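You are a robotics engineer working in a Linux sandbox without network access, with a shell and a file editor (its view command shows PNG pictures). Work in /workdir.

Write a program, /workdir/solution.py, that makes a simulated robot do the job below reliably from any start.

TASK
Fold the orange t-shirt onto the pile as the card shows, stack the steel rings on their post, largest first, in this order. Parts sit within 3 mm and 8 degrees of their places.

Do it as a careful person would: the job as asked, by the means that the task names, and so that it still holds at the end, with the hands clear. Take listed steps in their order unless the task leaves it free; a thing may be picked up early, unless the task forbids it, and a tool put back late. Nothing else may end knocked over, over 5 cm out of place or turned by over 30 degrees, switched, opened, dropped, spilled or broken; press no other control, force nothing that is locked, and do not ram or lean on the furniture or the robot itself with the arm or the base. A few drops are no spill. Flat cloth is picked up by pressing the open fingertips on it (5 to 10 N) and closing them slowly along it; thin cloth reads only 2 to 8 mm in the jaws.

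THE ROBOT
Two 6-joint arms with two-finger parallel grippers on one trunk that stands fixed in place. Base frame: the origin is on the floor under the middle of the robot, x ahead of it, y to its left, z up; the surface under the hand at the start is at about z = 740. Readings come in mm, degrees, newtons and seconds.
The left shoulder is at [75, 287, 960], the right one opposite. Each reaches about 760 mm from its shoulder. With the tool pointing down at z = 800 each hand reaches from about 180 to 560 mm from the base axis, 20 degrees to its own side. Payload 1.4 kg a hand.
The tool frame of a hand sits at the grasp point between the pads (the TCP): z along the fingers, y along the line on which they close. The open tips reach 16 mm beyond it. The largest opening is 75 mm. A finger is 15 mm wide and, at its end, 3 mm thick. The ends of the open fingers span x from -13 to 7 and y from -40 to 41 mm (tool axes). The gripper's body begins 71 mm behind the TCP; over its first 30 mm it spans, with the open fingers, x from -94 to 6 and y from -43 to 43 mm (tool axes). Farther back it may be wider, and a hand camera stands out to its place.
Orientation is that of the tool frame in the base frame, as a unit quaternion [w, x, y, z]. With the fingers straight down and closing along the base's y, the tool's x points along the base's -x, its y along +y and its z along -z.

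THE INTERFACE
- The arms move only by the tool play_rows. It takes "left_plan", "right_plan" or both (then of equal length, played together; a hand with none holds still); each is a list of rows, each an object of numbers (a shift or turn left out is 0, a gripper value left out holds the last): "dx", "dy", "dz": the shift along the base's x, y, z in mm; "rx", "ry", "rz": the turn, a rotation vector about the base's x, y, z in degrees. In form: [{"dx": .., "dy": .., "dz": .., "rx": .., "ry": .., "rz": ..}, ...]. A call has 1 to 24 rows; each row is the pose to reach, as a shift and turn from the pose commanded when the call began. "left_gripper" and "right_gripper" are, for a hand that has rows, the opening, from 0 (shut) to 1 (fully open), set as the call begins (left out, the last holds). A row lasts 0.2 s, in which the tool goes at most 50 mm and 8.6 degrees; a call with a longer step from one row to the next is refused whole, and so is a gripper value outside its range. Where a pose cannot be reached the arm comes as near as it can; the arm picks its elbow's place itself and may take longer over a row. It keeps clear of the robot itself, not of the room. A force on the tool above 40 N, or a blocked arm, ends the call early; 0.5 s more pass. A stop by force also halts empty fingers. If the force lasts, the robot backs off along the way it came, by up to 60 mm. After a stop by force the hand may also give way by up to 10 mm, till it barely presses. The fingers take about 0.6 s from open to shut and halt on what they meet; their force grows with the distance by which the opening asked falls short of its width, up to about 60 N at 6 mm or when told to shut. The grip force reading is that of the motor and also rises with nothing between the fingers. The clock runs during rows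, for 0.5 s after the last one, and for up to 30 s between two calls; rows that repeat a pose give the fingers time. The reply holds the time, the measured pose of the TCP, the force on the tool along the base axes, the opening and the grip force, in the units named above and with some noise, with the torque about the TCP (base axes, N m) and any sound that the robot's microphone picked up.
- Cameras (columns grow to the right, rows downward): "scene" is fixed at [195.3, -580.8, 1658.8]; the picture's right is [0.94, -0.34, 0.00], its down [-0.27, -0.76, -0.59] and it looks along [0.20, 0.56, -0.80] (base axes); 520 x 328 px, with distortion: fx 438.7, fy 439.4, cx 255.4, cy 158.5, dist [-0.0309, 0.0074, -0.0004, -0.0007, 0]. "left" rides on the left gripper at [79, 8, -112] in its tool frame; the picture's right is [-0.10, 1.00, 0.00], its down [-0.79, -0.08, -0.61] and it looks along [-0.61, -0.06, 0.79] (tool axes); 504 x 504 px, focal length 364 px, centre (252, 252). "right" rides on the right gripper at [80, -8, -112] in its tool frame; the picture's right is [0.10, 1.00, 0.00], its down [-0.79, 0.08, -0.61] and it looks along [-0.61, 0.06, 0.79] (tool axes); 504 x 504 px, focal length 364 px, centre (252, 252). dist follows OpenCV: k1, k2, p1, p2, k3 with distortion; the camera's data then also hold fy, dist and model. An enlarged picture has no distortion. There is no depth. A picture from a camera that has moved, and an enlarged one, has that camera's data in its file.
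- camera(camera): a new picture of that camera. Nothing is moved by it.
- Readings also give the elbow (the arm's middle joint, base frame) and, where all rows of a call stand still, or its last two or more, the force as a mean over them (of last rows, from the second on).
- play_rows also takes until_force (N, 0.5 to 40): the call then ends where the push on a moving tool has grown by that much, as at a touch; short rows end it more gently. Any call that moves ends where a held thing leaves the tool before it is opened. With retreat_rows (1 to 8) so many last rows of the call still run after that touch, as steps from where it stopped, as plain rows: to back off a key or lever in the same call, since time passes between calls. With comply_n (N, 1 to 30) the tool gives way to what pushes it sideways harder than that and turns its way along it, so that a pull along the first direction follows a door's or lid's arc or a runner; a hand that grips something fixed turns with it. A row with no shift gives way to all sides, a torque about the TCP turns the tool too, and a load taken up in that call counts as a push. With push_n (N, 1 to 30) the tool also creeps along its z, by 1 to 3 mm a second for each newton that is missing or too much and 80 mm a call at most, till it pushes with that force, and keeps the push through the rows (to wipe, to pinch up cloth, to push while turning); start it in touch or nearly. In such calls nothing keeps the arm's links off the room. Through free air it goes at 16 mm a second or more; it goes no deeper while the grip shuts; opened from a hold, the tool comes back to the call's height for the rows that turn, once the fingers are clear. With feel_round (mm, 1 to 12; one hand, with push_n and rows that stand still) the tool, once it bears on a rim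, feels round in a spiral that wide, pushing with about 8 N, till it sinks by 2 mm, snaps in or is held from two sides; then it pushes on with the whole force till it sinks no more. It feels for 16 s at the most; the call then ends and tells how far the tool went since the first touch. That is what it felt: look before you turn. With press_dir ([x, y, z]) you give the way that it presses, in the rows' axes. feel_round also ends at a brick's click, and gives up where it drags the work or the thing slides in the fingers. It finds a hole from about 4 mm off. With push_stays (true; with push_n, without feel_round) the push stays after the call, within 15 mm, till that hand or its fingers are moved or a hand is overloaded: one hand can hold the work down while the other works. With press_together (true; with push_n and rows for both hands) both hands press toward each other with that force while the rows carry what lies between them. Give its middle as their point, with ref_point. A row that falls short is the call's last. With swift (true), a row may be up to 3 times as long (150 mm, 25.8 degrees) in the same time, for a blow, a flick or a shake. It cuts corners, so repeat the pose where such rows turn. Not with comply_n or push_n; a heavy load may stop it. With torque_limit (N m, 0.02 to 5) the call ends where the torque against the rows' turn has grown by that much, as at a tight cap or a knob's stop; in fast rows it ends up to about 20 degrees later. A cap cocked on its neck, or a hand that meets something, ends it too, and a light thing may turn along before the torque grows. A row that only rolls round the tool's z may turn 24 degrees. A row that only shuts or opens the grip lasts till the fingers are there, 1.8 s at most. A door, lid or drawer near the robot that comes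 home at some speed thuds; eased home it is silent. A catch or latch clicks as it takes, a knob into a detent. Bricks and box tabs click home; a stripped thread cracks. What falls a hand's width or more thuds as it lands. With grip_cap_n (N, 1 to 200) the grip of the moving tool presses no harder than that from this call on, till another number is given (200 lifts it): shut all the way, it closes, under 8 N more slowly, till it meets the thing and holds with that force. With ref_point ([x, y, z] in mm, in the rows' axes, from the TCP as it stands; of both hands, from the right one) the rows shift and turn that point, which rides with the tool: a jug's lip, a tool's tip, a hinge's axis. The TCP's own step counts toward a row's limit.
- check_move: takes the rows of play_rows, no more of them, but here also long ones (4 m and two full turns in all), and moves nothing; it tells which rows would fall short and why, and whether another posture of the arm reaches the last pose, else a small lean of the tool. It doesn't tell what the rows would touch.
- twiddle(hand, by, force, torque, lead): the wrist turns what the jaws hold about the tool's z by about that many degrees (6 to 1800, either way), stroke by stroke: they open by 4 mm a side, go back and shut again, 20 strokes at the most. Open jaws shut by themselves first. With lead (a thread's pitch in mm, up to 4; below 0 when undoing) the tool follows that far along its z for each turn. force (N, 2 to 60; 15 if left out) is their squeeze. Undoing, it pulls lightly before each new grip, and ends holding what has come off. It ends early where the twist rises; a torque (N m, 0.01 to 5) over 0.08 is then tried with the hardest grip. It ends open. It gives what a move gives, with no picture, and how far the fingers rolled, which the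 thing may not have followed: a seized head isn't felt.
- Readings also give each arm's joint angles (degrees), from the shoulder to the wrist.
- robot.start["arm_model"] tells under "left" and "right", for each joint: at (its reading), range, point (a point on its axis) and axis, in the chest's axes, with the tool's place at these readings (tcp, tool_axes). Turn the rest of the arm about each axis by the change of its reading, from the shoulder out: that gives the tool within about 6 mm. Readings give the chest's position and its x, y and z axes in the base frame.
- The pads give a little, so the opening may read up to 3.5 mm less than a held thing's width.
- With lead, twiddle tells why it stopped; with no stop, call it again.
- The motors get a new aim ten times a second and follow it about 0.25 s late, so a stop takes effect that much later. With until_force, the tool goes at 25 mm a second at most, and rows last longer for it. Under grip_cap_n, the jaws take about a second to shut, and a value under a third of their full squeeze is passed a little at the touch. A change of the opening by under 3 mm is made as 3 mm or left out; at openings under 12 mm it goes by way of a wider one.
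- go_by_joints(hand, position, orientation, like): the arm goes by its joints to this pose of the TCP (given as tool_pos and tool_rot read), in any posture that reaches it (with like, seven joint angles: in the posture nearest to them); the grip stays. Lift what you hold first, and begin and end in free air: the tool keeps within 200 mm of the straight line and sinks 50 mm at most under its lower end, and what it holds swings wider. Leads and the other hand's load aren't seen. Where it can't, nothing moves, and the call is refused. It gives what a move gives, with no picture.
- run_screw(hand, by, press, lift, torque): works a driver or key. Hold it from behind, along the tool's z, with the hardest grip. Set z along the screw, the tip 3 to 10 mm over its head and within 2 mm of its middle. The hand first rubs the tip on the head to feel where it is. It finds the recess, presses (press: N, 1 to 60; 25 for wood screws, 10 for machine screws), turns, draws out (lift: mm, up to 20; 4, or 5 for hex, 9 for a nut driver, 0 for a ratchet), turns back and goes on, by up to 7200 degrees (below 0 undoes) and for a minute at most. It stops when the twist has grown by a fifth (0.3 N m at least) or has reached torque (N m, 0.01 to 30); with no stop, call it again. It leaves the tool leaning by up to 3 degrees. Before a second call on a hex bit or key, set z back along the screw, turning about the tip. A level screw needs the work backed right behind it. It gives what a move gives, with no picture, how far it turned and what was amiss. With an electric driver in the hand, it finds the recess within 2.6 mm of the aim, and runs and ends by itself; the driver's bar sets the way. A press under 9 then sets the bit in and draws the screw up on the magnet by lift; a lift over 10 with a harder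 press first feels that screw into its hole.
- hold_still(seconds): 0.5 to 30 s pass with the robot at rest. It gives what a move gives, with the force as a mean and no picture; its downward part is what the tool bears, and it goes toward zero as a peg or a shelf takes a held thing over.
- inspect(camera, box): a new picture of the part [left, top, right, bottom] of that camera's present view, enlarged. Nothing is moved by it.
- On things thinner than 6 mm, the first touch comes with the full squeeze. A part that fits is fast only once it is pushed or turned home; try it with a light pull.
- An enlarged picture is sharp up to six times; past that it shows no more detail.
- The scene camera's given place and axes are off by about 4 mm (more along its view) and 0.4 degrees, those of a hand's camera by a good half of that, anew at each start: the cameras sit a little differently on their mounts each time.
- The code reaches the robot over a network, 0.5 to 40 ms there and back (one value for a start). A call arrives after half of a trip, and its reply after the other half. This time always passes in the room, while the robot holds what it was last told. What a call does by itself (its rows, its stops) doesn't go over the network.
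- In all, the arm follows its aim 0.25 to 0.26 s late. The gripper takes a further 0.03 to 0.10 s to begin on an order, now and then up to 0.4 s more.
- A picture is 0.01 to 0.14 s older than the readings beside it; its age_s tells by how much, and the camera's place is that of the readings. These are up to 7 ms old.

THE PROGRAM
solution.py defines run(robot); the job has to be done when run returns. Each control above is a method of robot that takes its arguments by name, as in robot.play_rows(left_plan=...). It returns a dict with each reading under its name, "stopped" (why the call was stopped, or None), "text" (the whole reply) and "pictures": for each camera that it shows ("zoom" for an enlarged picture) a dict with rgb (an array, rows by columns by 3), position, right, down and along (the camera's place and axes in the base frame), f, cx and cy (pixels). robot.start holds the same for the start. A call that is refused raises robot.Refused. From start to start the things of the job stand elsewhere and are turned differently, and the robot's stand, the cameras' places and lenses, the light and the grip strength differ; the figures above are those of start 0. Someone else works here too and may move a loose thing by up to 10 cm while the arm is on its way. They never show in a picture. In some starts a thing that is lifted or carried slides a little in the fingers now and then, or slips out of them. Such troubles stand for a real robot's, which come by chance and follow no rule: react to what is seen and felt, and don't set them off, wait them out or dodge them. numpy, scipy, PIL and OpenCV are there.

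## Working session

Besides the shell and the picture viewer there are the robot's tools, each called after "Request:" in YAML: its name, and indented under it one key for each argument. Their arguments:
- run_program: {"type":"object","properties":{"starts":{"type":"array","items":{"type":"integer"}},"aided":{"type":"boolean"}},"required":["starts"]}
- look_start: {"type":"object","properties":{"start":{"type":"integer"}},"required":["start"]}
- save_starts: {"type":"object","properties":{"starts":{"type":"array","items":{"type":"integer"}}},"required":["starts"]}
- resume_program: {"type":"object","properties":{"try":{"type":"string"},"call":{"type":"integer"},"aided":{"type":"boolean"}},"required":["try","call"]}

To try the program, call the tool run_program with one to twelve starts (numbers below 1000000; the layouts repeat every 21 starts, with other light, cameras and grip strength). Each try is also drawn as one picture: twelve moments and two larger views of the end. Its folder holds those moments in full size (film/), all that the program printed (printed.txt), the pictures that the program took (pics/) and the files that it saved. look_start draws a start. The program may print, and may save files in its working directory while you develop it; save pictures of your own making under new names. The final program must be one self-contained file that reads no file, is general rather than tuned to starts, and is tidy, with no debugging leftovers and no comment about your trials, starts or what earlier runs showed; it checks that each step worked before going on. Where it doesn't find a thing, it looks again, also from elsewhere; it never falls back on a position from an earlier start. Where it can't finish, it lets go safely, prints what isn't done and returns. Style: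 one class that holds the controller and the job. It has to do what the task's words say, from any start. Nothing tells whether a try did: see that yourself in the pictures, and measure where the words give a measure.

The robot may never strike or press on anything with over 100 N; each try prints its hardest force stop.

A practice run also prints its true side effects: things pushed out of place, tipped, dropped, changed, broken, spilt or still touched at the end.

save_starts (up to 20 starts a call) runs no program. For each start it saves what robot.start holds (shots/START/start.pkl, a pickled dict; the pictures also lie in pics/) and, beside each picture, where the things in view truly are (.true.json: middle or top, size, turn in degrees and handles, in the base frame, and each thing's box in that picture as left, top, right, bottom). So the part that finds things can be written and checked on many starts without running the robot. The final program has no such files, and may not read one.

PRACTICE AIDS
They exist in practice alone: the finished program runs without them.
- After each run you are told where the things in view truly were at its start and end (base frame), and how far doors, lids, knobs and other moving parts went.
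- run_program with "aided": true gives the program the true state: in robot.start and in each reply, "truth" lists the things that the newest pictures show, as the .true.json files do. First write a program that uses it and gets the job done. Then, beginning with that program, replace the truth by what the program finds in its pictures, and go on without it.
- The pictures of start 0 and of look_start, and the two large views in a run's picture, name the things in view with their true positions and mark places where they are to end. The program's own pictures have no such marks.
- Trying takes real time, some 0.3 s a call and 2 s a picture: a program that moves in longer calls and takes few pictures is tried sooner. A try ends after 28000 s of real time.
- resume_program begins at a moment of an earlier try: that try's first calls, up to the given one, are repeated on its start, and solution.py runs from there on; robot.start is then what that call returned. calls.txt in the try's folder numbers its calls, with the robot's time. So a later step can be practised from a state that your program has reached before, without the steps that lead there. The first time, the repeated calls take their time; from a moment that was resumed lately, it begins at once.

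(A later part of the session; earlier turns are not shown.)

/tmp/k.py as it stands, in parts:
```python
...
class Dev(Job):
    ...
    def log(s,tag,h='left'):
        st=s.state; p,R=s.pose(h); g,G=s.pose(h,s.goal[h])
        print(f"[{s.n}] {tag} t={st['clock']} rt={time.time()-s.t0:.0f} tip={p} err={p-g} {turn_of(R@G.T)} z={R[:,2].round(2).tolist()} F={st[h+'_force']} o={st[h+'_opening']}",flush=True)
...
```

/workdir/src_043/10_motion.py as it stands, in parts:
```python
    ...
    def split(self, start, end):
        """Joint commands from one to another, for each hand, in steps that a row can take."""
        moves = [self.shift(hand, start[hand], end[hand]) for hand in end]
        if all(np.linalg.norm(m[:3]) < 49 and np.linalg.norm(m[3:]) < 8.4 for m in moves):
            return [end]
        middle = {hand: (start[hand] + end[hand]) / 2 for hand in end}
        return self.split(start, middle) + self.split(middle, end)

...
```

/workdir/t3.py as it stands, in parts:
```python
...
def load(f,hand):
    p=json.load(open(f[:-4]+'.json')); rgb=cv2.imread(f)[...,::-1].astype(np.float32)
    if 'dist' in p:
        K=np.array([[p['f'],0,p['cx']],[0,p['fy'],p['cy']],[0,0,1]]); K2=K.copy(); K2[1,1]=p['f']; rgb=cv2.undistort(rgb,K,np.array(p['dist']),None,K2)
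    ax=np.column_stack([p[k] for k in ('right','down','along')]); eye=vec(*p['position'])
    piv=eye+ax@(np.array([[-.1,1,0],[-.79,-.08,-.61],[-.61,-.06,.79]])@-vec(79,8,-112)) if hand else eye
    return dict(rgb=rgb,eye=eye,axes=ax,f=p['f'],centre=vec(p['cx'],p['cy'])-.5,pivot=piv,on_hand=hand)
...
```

View /workdir/pics/m.png

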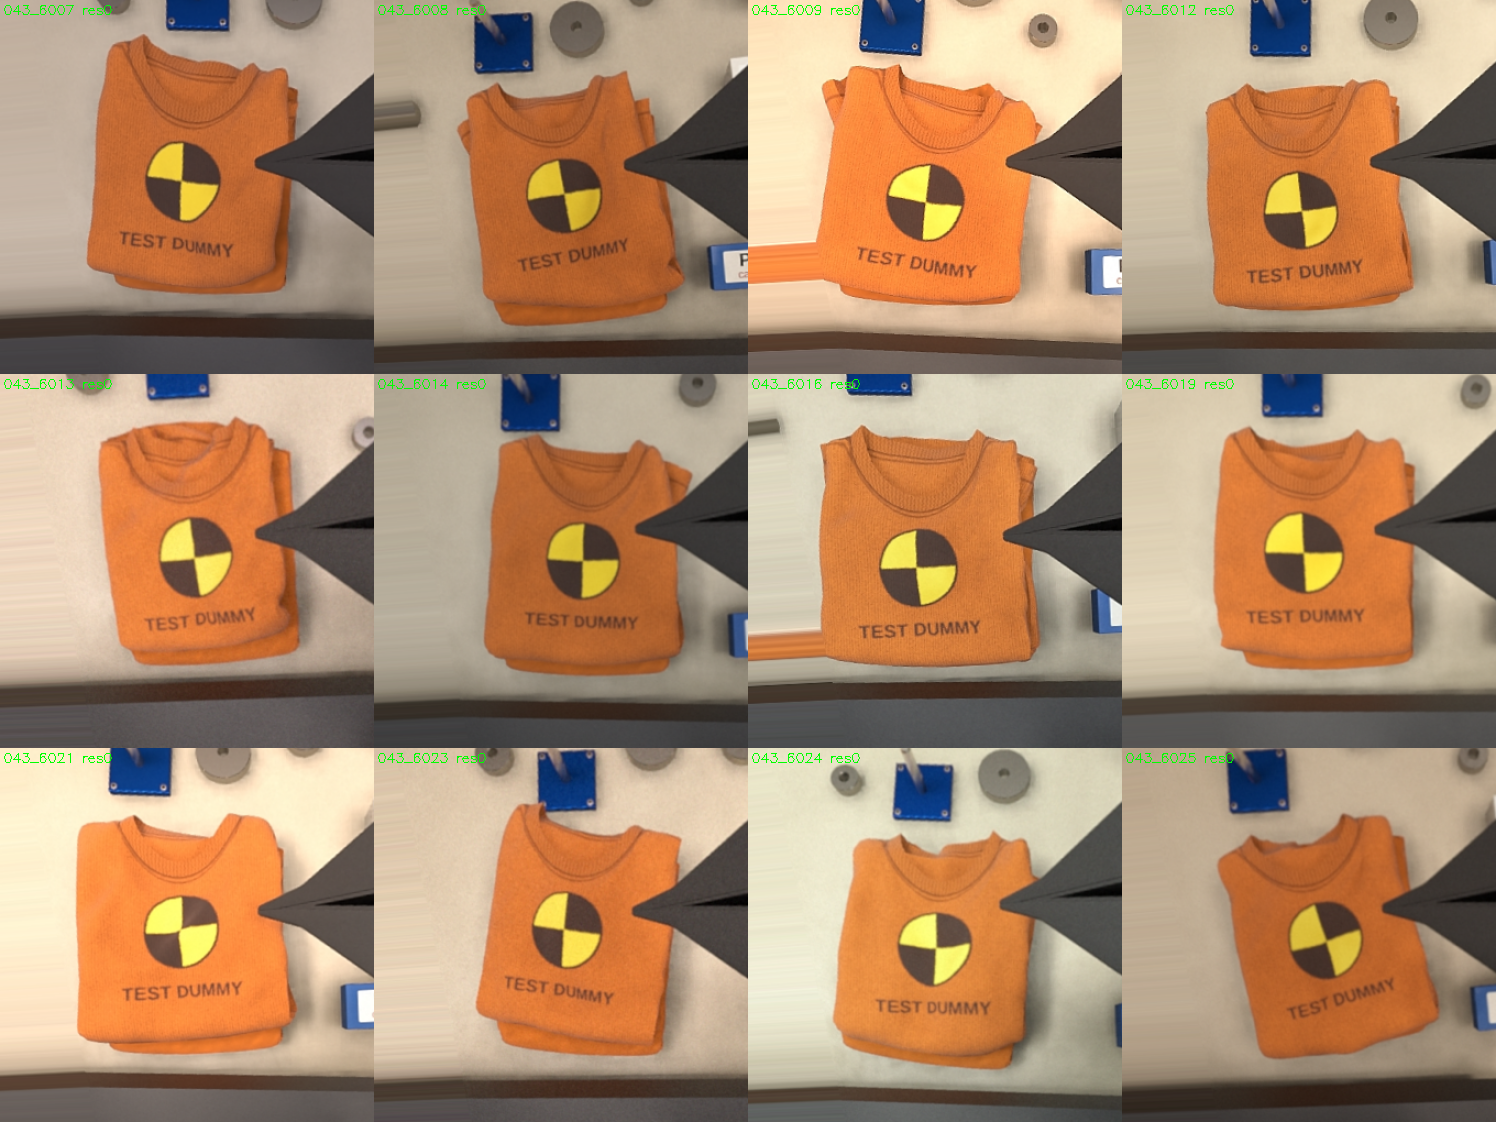

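```bash
cd /workdir; grep -n "" runs/043_start6008/log.txt | awk -F: '/\[23[0-9]\]|\[24[0-5]\]|STOP/' | cut -c1-330; sed -n 235,246p runs/043_start6008/calls.txt | cut -c1-250; ls runs/043_start6008/pics | awk -F_ '$1>=234 && $1<=252'; echo; awk '/lies_on_pile/{f=1} f' runs/043_start6024/log.txt | grep -v "touch_down\|sight_hole\|best_grasp" | cut -c1-200 | head -90; grep STOP runs/043_*/log.txt
```

```text
101:  [232] t=389.0 touch_down ({right:([282.9  32.2 743.7] <rot [0.36, 0.11]>)} 2) -> False | o [35.6, 47.6] [261.5 330.4 957.8] e[-8.5  0.4 -2.2] Fz0.2 [279.7  27.8 781.8] e[0. 0. 0.] Fz-1.1
102: [234] t=391.6 bring_near ({centre:[280.   31.4 746. ] size:49.0 score:1.1036} right 22) -> True | o [35.6, 71.6]
103:  [234] t=391.6 best_grasp ({centre:[280.   31.4 746. ] size:49.0 score:1.1036}) -> (right 0 <rot [0.0, 0.0]>) | o [35.6, 71.6]
104:  [237] t=394.7 ring_near (right 49.0 [280.   31.4 746. ] 51) -> [285.3  23.  749. ] | o [35.6, 71.6]
105:  [240] t=398.9 ring_near (right 49.0 [285.3  23.  749. ] 18) -> [282.9  27.  747.2] | o [35.6, 71.6]
106:  [242] t=401.5 touch_down ({right:([282.3  26.1 740. ] <rot [0.0, 0.0]>)} 2) -> True | o [35.6, 71.4] [261.5 330.4 957.8] e[-8.5  0.4 -2.2] Fz0.4 [273.3   7.1 743. ] e[ -9.  -19.    2.7] Fz13.0
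107: [245] t=406.9 pick_ring ({centre:[285.3  23.  749. ] size:49.0 score:1.1036}) -> None | o [35.6, 71.4]
108:[245] t=406.9 stack_ring (49.0 12.0) -> False | o [35.6, 71.4]
235 393.8 s play_rows
236 394.7 s play_rows
237 394.8 s camera
238 396.8 s play_rows
239 398.9 s play_rows
240 398.9 s camera
241 400.4 s play_rows
242 401.5 s play_rows
243 402.9 s play_rows
244 405.1 s play_rows
245 406.9 s play_rows
246 409.9 s play_rows
235_zoom.json
235_zoom.png
237_zoom.json
237_zoom.png
239_zoom.json
239_zoom.png
241_zoom.json
241_zoom.png
244_zoom.json
244_zoom.png
247_zoom.json
247_zoom.png
249_zoom.json
249_zoom.png
251_zoom.json
251_zoom.png

[147] t=253.9 lies_on_pile () -> True | o [35.9, 0.0] pile [ 294.2 -118.7   -6. ]
[151] t=260.8 survey (((400 -80) (400 -260))) -> None | o [35.9, 0.0] loose [(58, [487, -188], 1.22), (31, [479, -14], 1.2), (40, [570, -292], 1.15), (58, [484, -182], 1.24), (49, [558, -72], 1.04), (
[158] t=280.3 sight_post () -> None | o [35.9, 74.9]
  [160] t=281.8 ring_near (right 58.0 [ 484. -182.  746.] 51) -> [ 496.4 -175.9  739.6] | o [35.9, 74.9]
  [162] t=283.9 ring_near (right 58.0 [ 496.4 -175.9  739.6] 18) -> [ 501.3 -171.8  739. ] | o [35.9, 74.9]
STOP 166 stopped in row 6 (right hand): the held thing left the tool; the commanded pose is now the measured one
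 [166] t=289.7 pick_ring ({centre:[ 496.4 -175.9  739.6] size:58.0 score:1.2416344}) -> None | o [35.9, 0.0]
[166] t=289.7 stack_ring (58.0 0.0) -> False | o [35.9, 0.0]
[170] t=294.4 survey (((400 -80) (400 -260))) -> None | o [35.9, 0.0] loose [(58, [491, -182], 1.2), (31, [478, -13], 1.19), (40, [568, -290], 1.13), (58, [489, -178], 1.24), (49, [559, -72], 1.02), (
  [172] t=307.2 ring_near (right 58.0 [ 489. -178.  746.] 51) -> [ 501.8 -170.8  738.2] | o [35.9, 74.9]
  [174] t=309.8 ring_near (right 58.0 [ 501.8 -170.8  738.2] 18) -> None | o [35.9, 74.9]
 [175] t=311.8 pick_ring ({centre:[ 501.8 -170.8  738.2] size:58.0 score:1.2411922}) -> None | o [35.9, 74.9]
[175] t=311.8 stack_ring (58.0 0.0) -> False | o [35.9, 74.9]
[181] t=318.4 survey (((430 -170) (370 0) (380 -330))) -> None | o [35.9, 0.0] loose [(31, [477, -11], 1.22), (40, [562, -67], 1.11), (40, [566, -285], 1.08), (58, [539, -152], 0.89), (31, [478, -17],
  [183] t=339.2 ring_near (right 58.0 [ 543. -161.  746.] 51) -> [ 556.  -141.9  736.8] | o [35.9, 74.9]
  [185] t=344.9 ring_near (right 58.0 [ 556.  -141.9  746. ] 51) -> [ 550.8 -141.6  739.1] | o [35.9, 74.9]
  [187] t=347.2 ring_near (right 58.0 [ 550.8 -141.6  739.1] 18) -> [ 555.  -140.   739.1] | o [35.9, 74.9]
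 [192] t=354.0 pick_ring ({centre:[ 550.8 -141.6  739.1] size:58.0 score:1.1085762}) -> (right 14) | o [35.9, 55.8]
 [200] t=365.6 bring_near ({centre:[370.   76.3 746. ] size:58.0 score:1.1085762} right 14) -> True | o [35.9, 74.9]
  [203] t=370.6 ring_near (right 58.0 [370.   76.3 746. ] 51) -> [372.4  68.5 745.8] | o [35.9, 74.9]
  [206] t=374.9 ring_near (right 58.0 [372.4  68.5 745.8] 18) -> [372.1  70.5 743.4] | o [35.9, 74.9]
 [210] t=380.3 pick_ring ({centre:[372.4  68.5 745.8] size:58.0 score:1.1085762}) -> (right 0) | o [35.9, 57.3]
  [223] t=402.8 line_up (58.0 <rot [0.0, 0.0]>) -> 4.0 | o [35.9, 57.3]
  [234] t=420.6 line_up (58.0 <rot [0.0, 0.0]>) -> 6.9 | o [35.9, 57.3]
 [239] t=432.3 thread_ring (58.0 0.0) -> None | o [35.9, 74.1]
 [242] t=434.4 is_stacked (58.0 0.0) -> True | o [35.9, 74.1]
[242] t=434.4 stack_ring (58.0 0.0) -> True | o [35.9, 74.1]
  [244] t=438.4 ring_near (right 49.0 [566. -73. 746.] 51) -> [575.4 -57.  735.3] | o [35.9, 71.4]
  [247] t=443.8 ring_near (right 49.0 [575.4 -57.  735.3] 18) -> [579.2 -54.1 737.8] | o [35.9, 71.4]
 [254] t=453.4 pick_ring ({centre:[575.4 -57.  735.3] size:49.0 score:1.1006035}) -> None | o [35.9, 71.4]
[254] t=453.4 stack_ring (49.0 12.0) -> False | o [35.9, 71.4]
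[259] t=458.5 survey (((400 -80) (400 -260))) -> None | o [35.9, 0.0] loose [(31, [553, 25], 1.18), (40, [650, -289], 1.14), (49, [558, -73], 1.07), (31, [475, -15], 1.01), (31, [550, -394], 0.62)]
  [262] t=477.3 ring_near (right 49.0 [558. -73. 746.] 51) -> [576.5 -56.2 733.1] | o [35.9, 70.6]
  [264] t=480.2 ring_near (right 49.0 [576.5 -56.2 733.1] 18) -> [578.8 -51.6 737. ] | o [35.9, 70.6]
 [269] t=487.8 pick_ring ({centre:[576.5 -56.2 733.1] size:49.0 score:1.0657218}) -> (right 22) | o [35.9, 47.2]
 [276] t=498.9 bring_near ({centre:[370.   76.3 746. ] size:49.0 score:1.0657218} right 22) -> True | o [35.9, 71.0]
  [278] t=502.7 ring_near (right 49.0 [370.   76.3 746. ] 51) -> [366.5  62.4 743.3] | o [35.9, 71.0]
  [280] t=504.9 ring_near (right 49.0 [366.5  62.4 743.3] 18) -> [370.7  65.2 742.7] | o [35.9, 71.0]
 [285] t=511.6 pick_ring ({centre:[366.5  62.4 743.3] size:49.0 score:1.0657218}) -> (right 0) | o [35.9, 48.4]
  [303] t=552.0 line_up (49.0 <rot [0.0, 0.0]>) -> 7.1 | o [35.9, 48.4]
  [322] t=585.3 line_up (49.0 <rot [0.0, 0.0]>) -> 0.9 | o [35.9, 48.4]
 [327] t=594.6 thread_ring (49.0 12.0) -> None | o [35.9, 65.1]
 [330] t=596.8 is_stacked (49.0 12.0) -> True | o [35.9, 74.9]
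[330] t=596.8 stack_ring (49.0 12.0) -> True | o [35.9, 74.9]
  [332] t=606.4 ring_near (right 40.0 [ 650. -289.  746.] 51) -> [ 594.7 -286.5  744.8] | o [35.9, 62.0]
  [335] t=611.2 ring_near (right 40.0 [ 594.7 -286.5  744.8] 18) -> [ 591.7 -279.1  741.3] | o [35.9, 62.0]
STOP 340 stopped in row 6 (right hand): the held thing left the tool; the commanded pose is now the measured one
 [340] t=618.6 pick_ring ({centre:[ 594.7 -286.5  744.8] size:40.0 score:1.141408}) -> None | o [35.9, 0.0]
[340] t=618.6 stack_ring (40.0 24.0) -> False | o [35.9, 0.0]
[344] t=624.5 survey (((400 -80) (400 -260))) -> None | o [35.9, 0.0] loose [(31, [478, -12], 1.19), (40, [569, -291], 1.13), (31, [476, -15], 1.01)]
  [346] t=643.0 ring_near (right 40.0 [ 569. -291.  746.] 51) -> [ 581.  -284.1  745.7] | o [35.9, 61.6]
  [348] t=646.7 ring_near (right 40.0 [ 581.  -284.1  745.7] 18) -> [ 582.7 -274.2  733.3] | o [35.9, 61.6]
 [353] t=653.7 pick_ring ({centre:[ 581.  -284.1  745.7] size:40.0 score:1.1333665}) -> (right 0) | o [35.9, 38.6]
  [371] t=692.4 line_up (40.0 <rot [0.0, 0.0]>) -> None | o [35.9, 38.6]
  [388] t=721.6 line_up (40.0 <rot [0.0, 0.0]>) -> 7.7 | o [35.9, 38.6]
 [393] t=735.1 thread_ring (40.0 24.0) -> None | o [35.9, 55.4]
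 [396] t=737.4 is_stacked (40.0 24.0) -> True | o [35.9, 74.5]
[396] t=737.4 stack_ring (40.0 24.0) -> True | o [35.9, 74.5]
  [400] t=749.2 ring_near (left 31.0 [478. -12. 746.] 51) -> [480.2  -4.1 743.2] | o [52.6, 74.5]
  [403] t=754.9 ring_near (left 31.0 [480.2  -4.1 743.2] 18) -> [483.1  -1.5 745.2] | o [52.6, 74.5]
 [407] t=760.3 pick_ring ({centre:[480.2  -4.1 743.2] size:31.0 score:1.1936244}) -> (left 38) | o [29.2, 74.5]
 [413] t=770.3 bring_near ({centre:[400.   46.3 746. ] size:31.0 score:1.1936244} left 38) -> True | o [53.4, 74.5]
  [416] t=778.3 ring_near (right 31.0 [400.   46.3 746. ] 51) -> [401.6  38.9 739.8] | o [53.4, 52.6]
  [418] t=782.2 ring_near (right 31.0 [401.6  38.9 739.8] 18) -> [403.5  43.2 740.2] | o [53.4, 52.6]
 [422] t=788.2 pick_ring ({centre:[401.6  38.9 739.8] size:31.0 score:1.1936244}) -> (right 0) | o [53.4, 29.2]
  [431] t=808.1 line_up (31.0 <rot [0.0, 0.0]>) -> 0.9 | o [53.4, 29.2]
  [442] t=834.4 line_up (31.0 <rot [0.0, 0.0]>) -> 7.8 | o [53.4, 29.2]
  [447] t=847.8 line_up (31.0 <rot [0.0, 0.0]>) -> None | o [53.4, 29.2]
  [456] t=866.5 line_up (31.0 <rot [0.0, 0.0]>) -> 2.3 | o [53.4, 29.2]
 [459] t=880.9 thread_ring (31.0 36.0) -> None | o [53.4, 29.2]
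 [465] t=892.4 bring_near ({centre:[400.   46.3 746. ] size:31.0 score:1.1936244} right 0) -> True | o [53.4, 53.0]
  [467] t=893.4 ring_near (right 31.0 [400.   46.3 746. ] 51) -> [394.2  40.8 741.2] | o [53.4, 53.0]
  [469] t=896.8 ring_near (right 31.0 [394.2  40.8 741.2] 18) -> [394.3  47.4 739.6] | o [53.4, 53.0]
 [473] t=902.6 pick_ring ({centre:[394.2  40.8 741.2] size:31.0 score:1.1936244}) -> (right 0) | o [53.4, 29.2]
  [483] t=931.9 line_up (31.0 <rot [0.0, 0.0]>) -> 4.1 | o [53.4, 29.2]
  [500] t=1002.2 line_up (31.0 <rot [0.0, 0.0]>) -> 4.6 | o [53.4, 29.2]
 [505] t=1011.2 thread_ring (31.0 36.0) -> None | o [53.4, 47.2]
 [508] t=1013.5 is_stacked (31.0 36.0) -> True | o [53.4, 74.9]
[508] t=1013.5 stack_ring (31.0 36.0) -> True | o [53.4, 74.9]
[509] t=1016.1 withdraw () -> None | o [53.4, 74.9]
END 1016.1 4127.499621391296
runs/043_start6012/log.txt:STOP 291 stopped in row 3 (right hand): the force on the tool passed its limit at 40 N (the readings are from after the stop); the commanded pose is now the measured one
runs/043_start6014/log.txt:STOP 219 stopped in row 3 (left hand): the force on the tool passed its limit at 40 N (the readings are from after the stop); the commanded pose is now the measured one
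runs/043_start6016/log.txt:STOP 258 stopped in row 3 (right hand): the force on the tool passed its limit at 40 N (the readings are from after the stop); the commanded pose is now the measured one
runs/043_start6019/log.txt:STOP 285 stopped in row 3 (right hand): the force on the tool passed its limit at 40 N (the readings are from after the stop); the commanded pose is now the measured one
runs/043_start6021/log.txt:STOP 106 stopped in row 1 (right hand): the held thing left the tool; the commanded pose is now the measured one
runs/043_start6024/log.txt:STOP 166 stopped in row 6 (right hand): the held thing left the tool; the commanded pose is now the measured one
runs/043_start6024/log.txt:STOP 340 stopped in row 6 (right hand): the held thing left the tool; the commanded pose is now the measured one
```

```bash
cd /workdir; for s in 6012 6014 6016 6019; do echo == $s; grep -B3 -A4 "STOP" runs/043_start$s/log.txt | cut -c1-300; done; echo; sed -n 96,107p runs/043_start6008/log.txt | cut -c1-330;  grep -h "bring_near" runs/04[23]_*/log.txt | cut -c1-120; cat runs/043_start6008/pics/235_zoom.json | head -30
```

```text
== 6012
  [283] t=507.6 ring_near (right 40.0 [ 604.9 -175.2  735.1] 18) -> [ 606.8 -173.9  738.1] | o [36.0, 61.9]
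  [285] t=510.1 touch_down ({right:([ 609.7 -173.2  743.7] <rot [0.37, 0.08]>)} 2) -> True | o [36.0, 61.9] [261.6 330.8 959.6] e[-8.4  0.8 -0.4] Fz0.0 [ 602.5 -173.3  739.9] e[-7.2 -0.1 -7.2] Fz11.0
 [287] t=513.4 pick_ring ({centre:[ 604.9 -175.2  735.1] size:40.0 score:1.1486423}) -> (right 22) | o [36.0, 38.5]
STOP 291 stopped in row 3 (right hand): the force on the tool passed its limit at 40 N (the readings are from after the stop); the commanded pose is now the measured one
  [291] t=520.8 touch_down ({right:([373.   75.8 743.7] <rot [0.37, 0.07]>)} 2) -> False | o [36.0, 38.5] [261.7 330.7 959.6] e[-8.3  0.7 -0.4] Fz0.3 [365.6  74.6 743.8] e[0. 0. 0.] Fz2.1
 [293] t=524.4 bring_near ({centre:[370.   75.3 746. ] size:40.0 score:1.1486423} right 22) -> True | o [36.0, 61.5]
  [293] t=524.4 best_grasp ({centre:[370.   75.3 746. ] size:40.0 score:1.1486423}) -> (right 0 <rot [0.0, 0.0]>) | o [36.0, 61.5]
  [295] t=528.4 ring_near (right 40.0 [370.   75.3 746. ] 51) -> [365.7  71.7 742.3] | o [36.0, 61.5]
== 6014
  [213] t=373.5 best_grasp ({centre:[639.  86. 746.] size:49.0 score:1.0614913}) -> (left 38 <rot [0.58, -0.21]>) | o [36.4, 74.4]
  [216] t=382.7 ring_near (left 49.0 [639.  86. 746.] 51) -> [633.9  69.7 754.5] | o [71.2, 74.4]
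  [218] t=386.2 ring_near (left 49.0 [633.9  69.7 754.5] 18) -> [628.8  68.5 752.2] | o [71.2, 74.4]
STOP 219 stopped in row 3 (left hand): the force on the tool passed its limit at 40 N (the readings are from after the stop); the commanded pose is now the measured one
  [220] t=389.0 touch_down ({left:([633.7  66.6 746.5] <rot [0.58, -0.21]>)} 2) -> True | o [71.2, 74.4] [634.   66.3 754.4] e[ 0.3 -0.4  1.1] Fz4.1 [ 268.3 -332.2  959.5] e[-1.7 -2.2 -0.5] Fz0.5
 [222] t=392.4 pick_ring ({centre:[633.9  69.7 754.5] size:49.0 score:1.0614913}) -> (left 38) | o [47.2, 74.4]
  [227] t=399.5 touch_down ({left:([434.2  16.3 746.5] <rot [0.49, -0.37]>)} 2) -> True | o [47.2, 74.4] [433.9  16.8 755.6] e[-0.3  0.5  2.6] Fz1.4 [ 268.3 -332.2  959.5] e[-1.7 -2.2 -0.5] Fz-0.2
 [229] t=402.4 bring_near ({centre:[430.   19.5 746. ] size:49.0 score:1.0614913} left 38) -> True | o [71.2, 74.4]
== 6016
  [252] t=416.4 best_grasp ({centre:[618.2 -29.1 757.9] size:40.0 score:1.0874553}) -> (right 46 <rot [0.29, 0.66]>) | o [61.9, 74.9]
  [255] t=424.2 ring_near (right 40.0 [618.2 -29.1 746. ] 51) -> [613.2  -5.  754.2] | o [61.9, 61.9]
  [257] t=426.7 ring_near (right 40.0 [613.2  -5.  754.2] 18) -> [609.7 -14.2 753.3] | o [61.9, 61.9]
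STOP 258 stopped in row 3 (right hand): the force on the tool passed its limit at 40 N (the readings are from after the stop); the commanded pose is now the measured one
  [259] t=429.4 touch_down ({right:([612.2  -8.7 747.8] <rot [0.29, 0.66]>)} 2) -> True | o [61.9, 61.9] [267.8 330.  962.4] e[-2.2  0.   2.4] Fz0.4 [608.7 -10.2 753.4] e[-3.4 -1.6  1.3] Fz5.2
 [261] t=432.3 pick_ring ({centre:[613.2  -5.  754.2] size:40.0 score:1.0874553}) -> (right 46) | o [61.9, 38.2]
  [265] t=439.3 touch_down ({right:([315.3  24.1 747.8] <rot [0.64, -0.33]>)} 2) -> False | o [61.9, 37.8] [267.8 330.1 962.4] e[-2.2  0.1  2.4] Fz-0.5 [312.5  23.5 844.9] e[0. 0. 0.] Fz-0.4
 [267] t=441.4 bring_near ({centre:[310.   26.8 746. ] size:40.0 score:1.0874553} right 46) -> True | o [61.9, 61.9]
== 6019
  [279] t=486.2 best_grasp ({centre:[ 545. -315.  746.] size:40.0 score:1.1007714}) -> (right 0 <rot [0.0, 0.0]>) | o [35.9, 75.0]
  [281] t=490.3 ring_near (right 40.0 [ 545. -315.  746.] 51) -> [ 542.2 -325.   744.8] | o [35.9, 62.1]
  [283] t=492.6 ring_near (right 40.0 [ 542.2 -325.   744.8] 18) -> [ 543.4 -321.   737.2] | o [35.9, 62.1]
STOP 285 stopped in row 3 (right hand): the force on the tool passed its limit at 40 N (the readings are from after the stop); the commanded pose is now the measured one
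  [285] t=495.1 touch_down ({right:([ 543.2 -321.9  740. ] <rot [0.0, 0.0]>)} 2) -> False | o [35.9, 61.9] [262.4 329.1 960.3] e[-7.6 -0.9  0.3] Fz-0.9 [ 540.  -319.9  740.9] e[0. 0. 0.] Fz3.9
 [287] t=497.8 pick_ring ({centre:[ 542.2 -325.   744.8] size:40.0 score:1.1007714}) -> (right 0) | o [35.9, 39.1]
   [290] t=503.1 sight_hole (40.0) -> ([-1.5  3.  20.7] [ -0.2  -2.5 -14.4] [ 1.8 -0.2  0. ]) | o [35.9, 39.1]
   [292] t=508.7 sight_hole (40.0) -> ([-1.   2.6 20.5] [ -0.8   1.7 -11.7] [ 2.1 -0.3  0. ]) | o [35.9, 39.1]

  [219] t=365.8 best_grasp ({centre:[543. -69. 746.] size:49.0 score:1.1036}) -> (right 22 <rot [0.26, 0.27]>) | o [35.6, 74.0]
  [221] t=371.4 ring_near (right 49.0 [543. -69. 746.] 51) -> [568.3 -55.  740.3] | o [35.6, 70.8]
  [224] t=376.7 ring_near (right 49.0 [568.3 -55.  740.3] 18) -> [567.4 -49.4 740.9] | o [35.6, 70.8]
  [226] t=379.4 touch_down ({right:([569.5 -47.3 743.7] <rot [0.26, 0.27]>)} 2) -> True | o [35.6, 70.8] [261.6 330.2 957.7] e[-8.4  0.2 -2.3] Fz-0.1 [566.5 -49.9 743.2] e[-3.  -2.7  1.4] Fz6.3
 [228] t=382.9 pick_ring ({centre:[568.3 -55.  740.3] size:49.0 score:1.1036}) -> (right 22) | o [35.6, 47.6]
  [232] t=389.0 touch_down ({right:([282.9  32.2 743.7] <rot [0.36, 0.11]>)} 2) -> False | o [35.6, 47.6] [261.5 330.4 957.8] e[-8.5  0.4 -2.2] Fz0.2 [279.7  27.8 781.8] e[0. 0. 0.] Fz-1.1
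 [234] t=391.6 bring_near ({centre:[280.   31.4 746. ] size:49.0 score:1.1036} right 22) -> True | o [35.6, 71.6]
  [234] t=391.6 best_grasp ({centre:[280.   31.4 746. ] size:49.0 score:1.1036}) -> (right 0 <rot [0.0, 0.0]>) | o [35.6, 71.6]
  [237] t=394.7 ring_near (right 49.0 [280.   31.4 746. ] 51) -> [285.3  23.  749. ] | o [35.6, 71.6]
  [240] t=398.9 ring_near (right 49.0 [285.3  23.  749. ] 18) -> [282.9  27.  747.2] | o [35.6, 71.6]
  [242] t=401.5 touch_down ({right:([282.3  26.1 740. ] <rot [0.0, 0.0]>)} 2) -> True | o [35.6, 71.4] [261.5 330.4 957.8] e[-8.5  0.4 -2.2] Fz0.4 [273.3   7.1 743. ] e[ -9.  -19.    2.7] Fz13.0
 [245] t=406.9 pick_ring ({centre:[285.3  23.  749. ] size:49.0 score:1.1036}) -> None | o [35.6, 71.4]
 [212] t=350.1 bring_near ({centre:[ 400. -106.  746.] size:49.0 score:1.028042} right 38) -> True | o [35.6, 70.7]
 [261] t=434.1 bring_near ({centre:[430. -76. 746.] size:40.0 score:1.0640346} right 30) -> True | o [35.6, 61.8]
 [300] t=498.4 bring_near ({centre:[ 400. -106.  746.] size:31.0 score:1.0660183} right 38) -> True | o [35.6, 53.2]
 [241] t=404.9 bring_near ({centre:[310.   33.3 746. ] size:49.0 score:1.007769} right 22) -> True | o [36.0, 71.3]
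 [246] t=428.9 bring_near ({centre:[430.  -63.4 746. ] size:49.0 score:0.6824999} right 46) -> True | o [36.1, 71.1]
 [286] t=499.9 bring_near ({centre:[430.  -33.4 746. ] size:40.0 score:1.1295209} right 22) -> True | o [36.1, 61.6]
 [213] t=362.9 bring_near ({centre:[370.   95.3 746. ] size:49.0 score:1.1002928} right 30) -> True | o [36.3, 71.1]
 [312] t=533.7 bring_near ({centre:[340.   65.3 746. ] size:31.0 score:1.1283727} right 38) -> True | o [36.3, 52.8]
 [183] t=316.6 bring_near ({centre:[370.  99. 746.] size:58.0 score:0.9376379} right 30) -> True | o [35.7, 74.9]
 [252] t=430.9 bring_near ({centre:[370.  99. 746.] size:49.0 score:1.0708854} right 30) -> True | o [35.7, 71.1]
 [297] t=507.1 bring_near ({centre:[370.  99. 746.] size:40.0 score:1.2416322} left 0) -> True | o [61.9, 74.9]
 [213] t=362.9 bring_near ({centre:[430.   18.9 746. ] size:49.0 score:1.1981816} right 14) -> True | o [35.9, 71.0]
 [252] t=434.7 bring_near ({centre:[430.  -11.1 746. ] size:40.0 score:0.9308408} right 38) -> True | o [35.9, 61.9]
 [310] t=528.7 bring_near ({centre:[430.  -11.1 746. ] size:31.0 score:1.1961813} right 22) -> True | o [35.9, 53.3]
 [199] t=328.7 bring_near ({centre:[430.  -39.7 746. ] size:49.0 score:1.1401792} right 22) -> True | o [36.4, 70.9]
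 [247] t=405.9 bring_near ({centre:[430.  -39.7 746. ] size:40.0 score:1.0639849} right 22) -> True | o [36.4, 62.1]
 [227] t=385.9 bring_near ({centre:[400.   47.6 746. ] size:49.0 score:1.0611871} left 38) -> True | o [70.7, 0.0]
 [313] t=531.9 bring_near ({centre:[370.   77.6 746. ] size:31.0 score:1.1100383} right 30) -> True | o [70.7, 53.3]
 [197] t=332.8 bring_near ({centre:[430.   -4.3 746. ] size:58.0 score:1.0622618} right 22) -> True | o [36.0, 75.0]
 [277] t=473.8 bring_near ({centre:[430.   -4.3 746. ] size:40.0 score:1.0589902} right 22) -> True | o [36.0, 62.0]
 [325] t=550.8 bring_near ({centre:[430.  -34.3 746. ] size:31.0 score:1.089659} right 22) -> True | o [36.0, 53.0]
 [210] t=355.3 bring_near ({centre:[430.  -36.5 746. ] size:49.0 score:0.9762388} right 38) -> True | o [36.0, 71.4]
 [251] t=426.0 bring_near ({centre:[430.   -6.5 746. ] size:40.0 score:1.069281} right 22) -> True | o [36.0, 61.9]
 [227] t=386.3 bring_near ({centre:[430.  -85.5 746. ] size:49.0 score:1.1440771} right 52) -> True | o [35.5, 71.4]
 [291] t=491.9 bring_near ({centre:[430.  -55.5 746. ] size:40.0 score:1.1849343} right 30) -> True | o [35.5, 62.1]
 [358] t=636.6 bring_near ({centre:[430.  -85.5 746. ] size:31.0 score:1.1215068} right 52) -> True | o [35.5, 53.0]
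 [247] t=403.0 bring_near ({centre:[430.   19.7 746. ] size:49.0 score:1.118158} right 30) -> True | o [36.0, 71.0]
 [319] t=527.6 bring_near ({centre:[430.   19.7 746. ] size:31.0 score:1.1291565} right 22) -> True | o [36.0, 53.3]
 [238] t=407.0 bring_near ({centre:[340.  111.7 746. ] size:49.0 score:1.0759144} right 30) -> True | o [36.1, 71.2]
 [302] t=545.5 bring_near ({centre:[340.  111.7 746. ] size:40.0 score:1.1650381} right 30) -> True | o [36.1, 61.9]
 [344] t=623.6 bring_near ({centre:[340.   81.7 746. ] size:31.0 score:1.234707} left 0) -> True | o [53.3, 74.6]
 [234] t=391.6 bring_near ({centre:[280.   31.4 746. ] size:49.0 score:1.1036} right 22) -> True | o [35.6, 71.6]
 [211] t=361.6 bring_near ({centre:[400.   25.5 746. ] size:49.0 score:1.1330042} left 30) -> True | o [71.0, 0.0]
 [261] t=444.0 bring_near ({centre:[400.   25.5 746. ] size:40.0 score:1.1512626} right 46) -> True | o [71.0, 62.0]
 [220] t=381.9 bring_near ({centre:[370.   75.3 746. ] size:49.0 score:1.1500059} right 22) -> True | o [36.0, 71.0]
 [293] t=524.4 bring_near ({centre:[370.   75.3 746. ] size:40.0 score:1.1486423} right 22) -> True | o [36.0, 61.5]
 [182] t=304.9 bring_near ({centre:[370.   97.4 746. ] size:58.0 score:0.90458214} right 30) -> True | o [35.8, 75.0]
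 [223] t=372.3 bring_near ({centre:[370.   97.4 746. ] size:49.0 score:1.0327275} right 30) -> True | o [35.8, 70.9]
 [266] t=445.7 bring_near ({centre:[370.   67.4 746. ] size:40.0 score:1.2220136} left 0) -> True | o [61.8, 75.0]
 [184] t=325.4 bring_near ({centre:[400.   49.5 746. ] size:58.0 score:0.9730582} right 22) -> True | o [36.4, 75.2]
 [229] t=402.4 bring_near ({centre:[430.   19.5 746. ] size:49.0 score:1.0614913} left 38) -> True | o [71.2, 74.4]
 [336] t=607.4 bring_near ({centre:[400.   49.5 746. ] size:31.0 score:1.1002021} right 22) -> True | o [71.2, 52.8]
 [204] t=339.5 bring_near ({centre:[310.   56.8 746. ] size:49.0 score:1.1151307} right 22) -> True | o [36.0, 70.9]
 [267] t=441.4 bring_near ({centre:[310.   26.8 746. ] size:40.0 score:1.0874553} right 46) -> True | o [61.9, 61.9]
 [230] t=386.5 bring_near ({centre:[430.   31.7 746. ] size:49.0 score:1.0809715} right 30) -> True | o [35.9, 71.3]
 [216] t=380.5 bring_near ({centre:[430.    1.4 746. ] size:49.0 score:1.0991822} right 22) -> True | o [36.3, 71.0]
 [247] t=427.3 bring_near ({centre:[430.   13.6 746. ] size:40.0 score:1.1099992} right 14) -> True | o [35.6, 61.7]
 [286] t=493.1 bring_near ({centre:[430.   13.6 746. ] size:31.0 score:1.1465042} right 22) -> True | o [35.6, 53.1]
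 [200] t=365.6 bring_near ({centre:[370.   76.3 746. ] size:58.0 score:1.1085762} right 14) -> True | o [35.9, 74.9]
 [276] t=498.9 bring_near ({centre:[370.   76.3 746. ] size:49.0 score:1.0657218} right 22) -> True | o [35.9, 71.0]
 [413] t=770.3 bring_near ({centre:[400.   46.3 746. ] size:31.0 score:1.1936244} left 38) -> True | o [53.4, 74.5]
 [465] t=892.4 bring_near ({centre:[400.   46.3 746. ] size:31.0 score:1.1936244} right 0) -> True | o [53.4, 53.0]
 [207] t=340.6 bring_near ({centre:[430.  -84.4 746. ] size:49.0 score:1.0049278} right 52) -> True | o [36.2, 71.0]
 [246] t=402.7 bring_near ({centre:[430.  -54.4 746. ] size:40.0 score:1.1119992} right 30) -> True | o [36.2, 61.8]
 [313] t=531.7 bring_near ({centre:[430.  -84.4 746. ] size:31.0 score:0.8946283} right 52) -> True | o [36.2, 52.7]
{"position": [402.4, -44.9, 949.1], "right": [0.4579, 0.889, 0.0042], "down": [0.6985, -0.3627, 0.6168], "along": [0.5499, -0.2795, -0.7871], "f": 547.0, "cx": 251.2, "cy": 379.1, "age_s": 0.039}
```

```bash
cd /workdir; grep -rl "check_move" --include=*.py . | head; grep -rh -i "fall short\|falls short\|would \|out of reach" runs/*/printed.txt runs/*/log.txt 2>/dev/null | cut -c1-260 | sed 's/[0-9.-]\+/N/g' | sort | uniq -c | sort -rn | head -14; python3 - <<'E'
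import re,glob,numpy as np
rows=[]
for f in sorted(glob.glob('runs/04[23]_*/log.txt')):
    L=open(f).read().split('\n')
    for i,l in enumerate(L):
        if 'bring_near' in l:
            t=[x for x in L[max(0,i-3):i] if 'touch_down' in x]
            if not t: continue
            m=re.search(r'\{(\w+):\(\[(.*?)\] <rot \[(.*?)\]>\)\} 2\) -> (\w+)',t[-1])
            p=np.array(m[2].split(),float); z=np.array(m[3].split(','),float); w=p[:2]-260*z
            rows.append((np.linalg.norm(w),f[5:18],m[1],p,z,w.round(),m[4]))
for r in sorted(rows,key=lambda r:r[0])[:12]: print(r)
E
```

```text
./dev/k2.py
./dev/p3.py
./dev/p2.py
./dev/e6.py
./dev/e9.py
./dev/p1.py
./runs/009_start9/solution.py
./runs/029_start5/solution.py
./runs/026_start1260/solution.py
./runs/018_start9/solution.py
     43 NOTE N {'right hand out of reach, approached as far as the arm can': "row N (row N: the arm would meet the robot's body; short by N mm and N degrees)"}
     29 NOTE N {'left hand out of reach, approached as far as the arm can': "row N (row N: the arm would meet the robot's body; short by N mm and N degrees)"}
     23 NOTE N {'left hand out of reach, approached as far as the arm can': 'row N (row N: the arm would meet the other arm; short by N mm and N degrees)'}
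      9 NOTE N {'right hand out of reach, approached as far as the arm can': 'row N (row N: joint N at its end (N is at the shoulder); short by N mm and N degrees)'}
      8 NOTE N {'left hand out of reach, approached as far as the arm can': "row N (row N: the arm can't take that pose from this posture; short by N mm and N degrees)", "left joints allow a turn about the tool's z of": [N, N]}
      7 NOTE N {'left hand out of reach, approached as far as the arm can': "row N (row N: the arm can't take that pose from this posture; short by N mm and N degrees)"}
      6 NOTE N {'right hand out of reach, approached as far as the arm can': 'row N (row N: joint N, N at its end (N is at the shoulder); short by N mm and N degrees)', "left joints allow a turn about the tool's z of": [N, N], "right joints allow a turn 
      6 NOTE N {'left hand out of reach, approached as far as the arm can': 'row N (row N: joint N at its end (N is at the shoulder); short by N mm and N degrees)', "left joints allow a turn about the tool's z of": [N, N]}
      6 N N N l elN mN [N N N] r elN mN [N N N] | ['left', "would meet the robot's body; short by N", 'right', "would meet the robot's body; short by N"]
      6 N N N l elN mN [ N  N N] r elN mN [N N N] | ['left', "would meet the robot's body; short by N", 'right', "would meet the robot's body; short by N"]
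      6 L N N N N N N left hand would fall short: row N (row N: the arm would meet the robot's body; short by N mm and N degrees; no clear posture reaches the last pose from here; it does with the tool turned by [N, N, N] degrees about the 
      6 L N N N N N N left hand would fall short: row N (row N: the arm would meet the robot's body; short by N mm and N degrees; no clear posture reaches the last pose from here)
      6 B [N N N] N N N right hand would fall short: row N, N (row N: joint N at its end (N is at the shoulder); short by N mm and N degrees; another posture of the arm reaches the last pose)
      5 NOTE N {'right hand out of reach, approached as far as the arm can': 'row N (row N: joint N at its end (N is at the shoulder); short by N mm and N degrees)', "left joints allow a turn about the tool's z of": [N, N], "right joints allow a turn abo
(np.float64(185.0654478826342), '043_start6016', 'right', array([315.3,  24.1, 747.8]), array([ 0.64, -0.33]), array([149., 110.]), 'False')
(np.float64(189.3342282842698), '043_start6008', 'right', array([282.9,  32.2, 743.7]), array([0.36, 0.11]), array([189.,   4.]), 'False')
(np.float64(219.55602929548527), '042_start5000', 'right', array([312.9,  34. , 743.7]), array([0.36, 0.09]), array([219.,  11.]), 'False')
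(np.float64(221.5650017489224), '043_start6016', 'right', array([312.9,  57.6, 743.7]), array([0.36, 0.1 ]), array([219.,  32.]), 'True')
(np.float64(232.2600697494083), '043_start6007', 'right', array([344.1, 112.9, 745.1]), array([0.48, 0.14]), array([219.,  76.]), 'True')
(np.float64(232.2600697494083), '043_start6007', 'right', array([344.1, 112.9, 745.1]), array([0.48, 0.14]), array([219.,  76.]), 'True')
(np.float64(238.75217276498242), '043_start6009', 'right', array([405.8,  23.8, 747.8]), array([ 0.69, -0.2 ]), array([226.,  76.]), 'True')
(np.float64(252.85418723050643), '042_start5010', 'right', array([374.2,  78.4, 745.1]), array([0.49, 0.09]), array([247.,  55.]), 'True')
(np.float64(256.5897114071412), '042_start5003', 'right', array([374.2,  96.2, 745.1]), array([0.49, 0.1 ]), array([247.,  70.]), 'True')
(np.float64(257.17217967735155), '043_start6013', 'right', array([374.2,  98.3, 745.1]), array([0.49, 0.1 ]), array([247.,  72.]), 'True')
(np.float64(257.17217967735155), '043_start6013', 'right', array([374.2,  98.3, 745.1]), array([0.49, 0.1 ]), array([247.,  72.]), 'True')
(np.float64(270.6089429416552), '042_start5005', 'right', array([374.2,  98.4, 745.1]), array([ 0.5 , -0.07]), array([244., 117.]), 'True')
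```

```bash
cd /workdir; cat src/20_sight.py; python3 - <<'E'
import json,glob
for f in sorted(glob.glob('runs/043_start6008/pics/*.json')):
    d=json.load(open(f))
    if d['position'][0]<340 and d['position'][1]>-60 and int(f.split('/')[-1][:3])>200: print(f,d['position'],d['along'])
E
```

```text
    # --------------------------------------------------------------- pictures

    def look(self, camera, box=None):
        """A picture with its camera's place; the box, if given, is enlarged."""
        if box is None:
            picture = self.call('camera', camera=camera)['pictures'][camera]
        else:
            box = [int(side) for side in box]
            picture = self.call('inspect', camera=camera, box=box)['pictures']['zoom']
        pivot = self.state.get(camera + '_tool_pos', picture['position'])
        return dict(rgb=np.asarray(picture['rgb'], np.float32), eye=vec(*picture['position']),
                    axes=np.column_stack([picture[k] for k in ('right', 'down', 'along')]),
                    f=picture['f'], centre=vec(picture['cx'], picture['cy']) - 0.5,
                    pivot=vec(*pivot), on_hand=camera in HANDS, cast=self.cast[camera])

    @staticmethod
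    def corrected(view, swing, shift=0):
        """The view of a camera that is truly turned about its pivot, and shifted, by this much."""
        rot = turn(swing)
        return dict(view, axes=rot @ view['axes'],
                    eye=view['pivot'] + shift + rot @ (view['eye'] - view['pivot']))

    @staticmethod
    def project(view, points):
        d = (points - view['eye']) @ view['axes']
        return view['f'] * d[..., :2] / np.maximum(d[..., 2:], 1) + view['centre']

    @staticmethod
    def ground(view, pixels, height):
        """Where the rays through pixels meet a level."""
        flat = (pixels - view['centre']) / view['f']
        rays = np.concatenate([flat, np.ones_like(flat[..., :1])], -1) @ view['axes'].T
        return view['eye'] + rays * (height - view['eye'][2]) / np.minimum(rays[..., 2:], -1e-3)

    @staticmethod
    def sample(image, pixels):
        grid = pixels.astype(np.float32)
        return cv2.remap(image, grid[..., 0], grid[..., 1], cv2.INTER_LINEAR,
                         borderMode=cv2.BORDER_REPLICATE)

    def traced(self, view, points, tangents):
        """Pixels of an outline, and its normals there."""
        pixels = self.project(view, points)
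        along = self.project(view, points + 0.01 * tangents) - pixels
        along /= np.linalg.norm(along, axis=-1, keepdims=True) + 1e-12
        return pixels, along[..., ::-1] * [-1, 1]

    @staticmethod
    def tones(view):
        return np.log(cv2.GaussianBlur(view['rgb'], (0, 0), 0.8) + 25)

    def grain(self, view):
        """The direction of the edge at each pixel, as a doubled angle that fades where there is none."""
        gy, gx = np.gradient(self.tones(view), axis=(0, 1))
        xx, xy, yy = (cv2.GaussianBlur((a * b).sum(2), (0, 0), 0.9)
                      for a, b in ((gx, gx), (gx, gy), (gy, gy)))
        return np.dstack([xx - yy, 2 * xy]) / (xx + yy + 6e-4)[..., None]

    def evidence(self, view, grain, points, tangents):
        """For each of many outlines, how well it lies on edges: from 0 to 1."""
        pixels, normal = self.traced(view, points, tangents)
        seen = self.sample(grain, pixels)
        fit = seen[..., 0] * (normal[..., 0] ** 2 - normal[..., 1] ** 2)
        fit += seen[..., 1] * 2 * normal[..., 0] * normal[..., 1]
        return (fit * ((pixels >= 0) & (pixels < grain.shape[1::-1])).all(-1)).mean(-1)

    def snap(self, image, outline, start, spread, reaches, least, falling=False):
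        """Fits the parameters of an outline to the nearest edges across it.

        Gives them with the share of the outline that ends up on an edge."""
        x = start
        for reach in reaches:
            pixels, normal = outline(x)
            steps = np.arange(-reach - 0.75, reach + 0.8, 0.5)
            cuts = self.sample(image, pixels[:, None] + normal[:, None] * steps[:, None])
            rise = cuts[:, 2:] - cuts[:, :-2]
            power = -rise if falling else np.linalg.norm(rise, axis=-1)
            steps, index = steps[1:-1], np.arange(len(pixels))
            best = np.clip((power / (1 + (steps / reach) ** 2)).argmax(1), 1, len(steps) - 2)
            a, b, c = (power[index, best + k] for k in (-1, 0, 1))
            across = steps[best] + np.clip(0.25 * (a - c) / np.minimum(a - 2 * b + c, -1e-9), -1, 1)
            found = pixels + normal * across[:, None]
            good = (b > least) & ((found > 2) & (found < vec(*image.shape[1::-1]) - 3)).all(1)

            def misses(x):
                off = ((outline(x)[0] - found) * normal).sum(1)[good] / (0.3 + 0.1 * reach)
                return np.r_[np.sign(off) * np.sqrt(np.log1p(off ** 2)), (x - start) / spread]

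            x = least_squares(misses, x, x_scale=spread, max_nfev=15).x
        return x, (np.abs(misses(x)[:-len(x)]) < 1.3).sum() / len(pixels)

    @staticmethod
    def in_sight(view, pixels):
        """Which pixels lie in the picture and clear of the camera's own shut fingers."""
        across, down = np.moveaxis((pixels - view['centre']) / view['f'], -1, 0)
        clear = (np.abs(across) > 0.72 * (down + 0.21)) & (down < 0.38) | (not view['on_hand'])
        return clear & ((pixels >= 2) & (pixels < vec(*view['rgb'].shape[1::-1]) - 3)).all(-1)

    def from_above(self, view, image, height, xs, ys):
        """An image of the view laid on a level, the places of its pixels, and which of them are seen."""
        places = np.dstack(np.meshgrid(np.arange(*xs), np.arange(*ys), [height], indexing='ij'))
        pixels = self.project(view, places)
        return self.sample(image, pixels), places, self.in_sight(view, pixels)
runs/043_start6008/pics/277_right.json [236.8, -54.0, 977.0] [0.2744, 0.5109, -0.8147]
runs/043_start6008/pics/280_right.json [239.0, -58.4, 889.7] [0.2863, 0.5245, -0.8019]
runs/043_start6008/pics/295_right.json [273.4, -19.5, 1096.8] [0.6832, 0.1443, -0.7158]
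runs/043_start6008/pics/300_right.json [331.0, -47.9, 988.5] [0.3916, 0.4723, -0.7898]
runs/043_start6008/pics/328_right.json [269.5, -19.4, 1096.9] [0.6678, 0.1327, -0.7324]
runs/043_start6008/pics/356_right.json [274.4, -14.8, 1096.8] [0.692, 0.148, -0.7065]
runs/043_start6008/pics/378_right.json [276.0, -16.2, 1094.6] [0.6779, 0.1383, -0.722]
```

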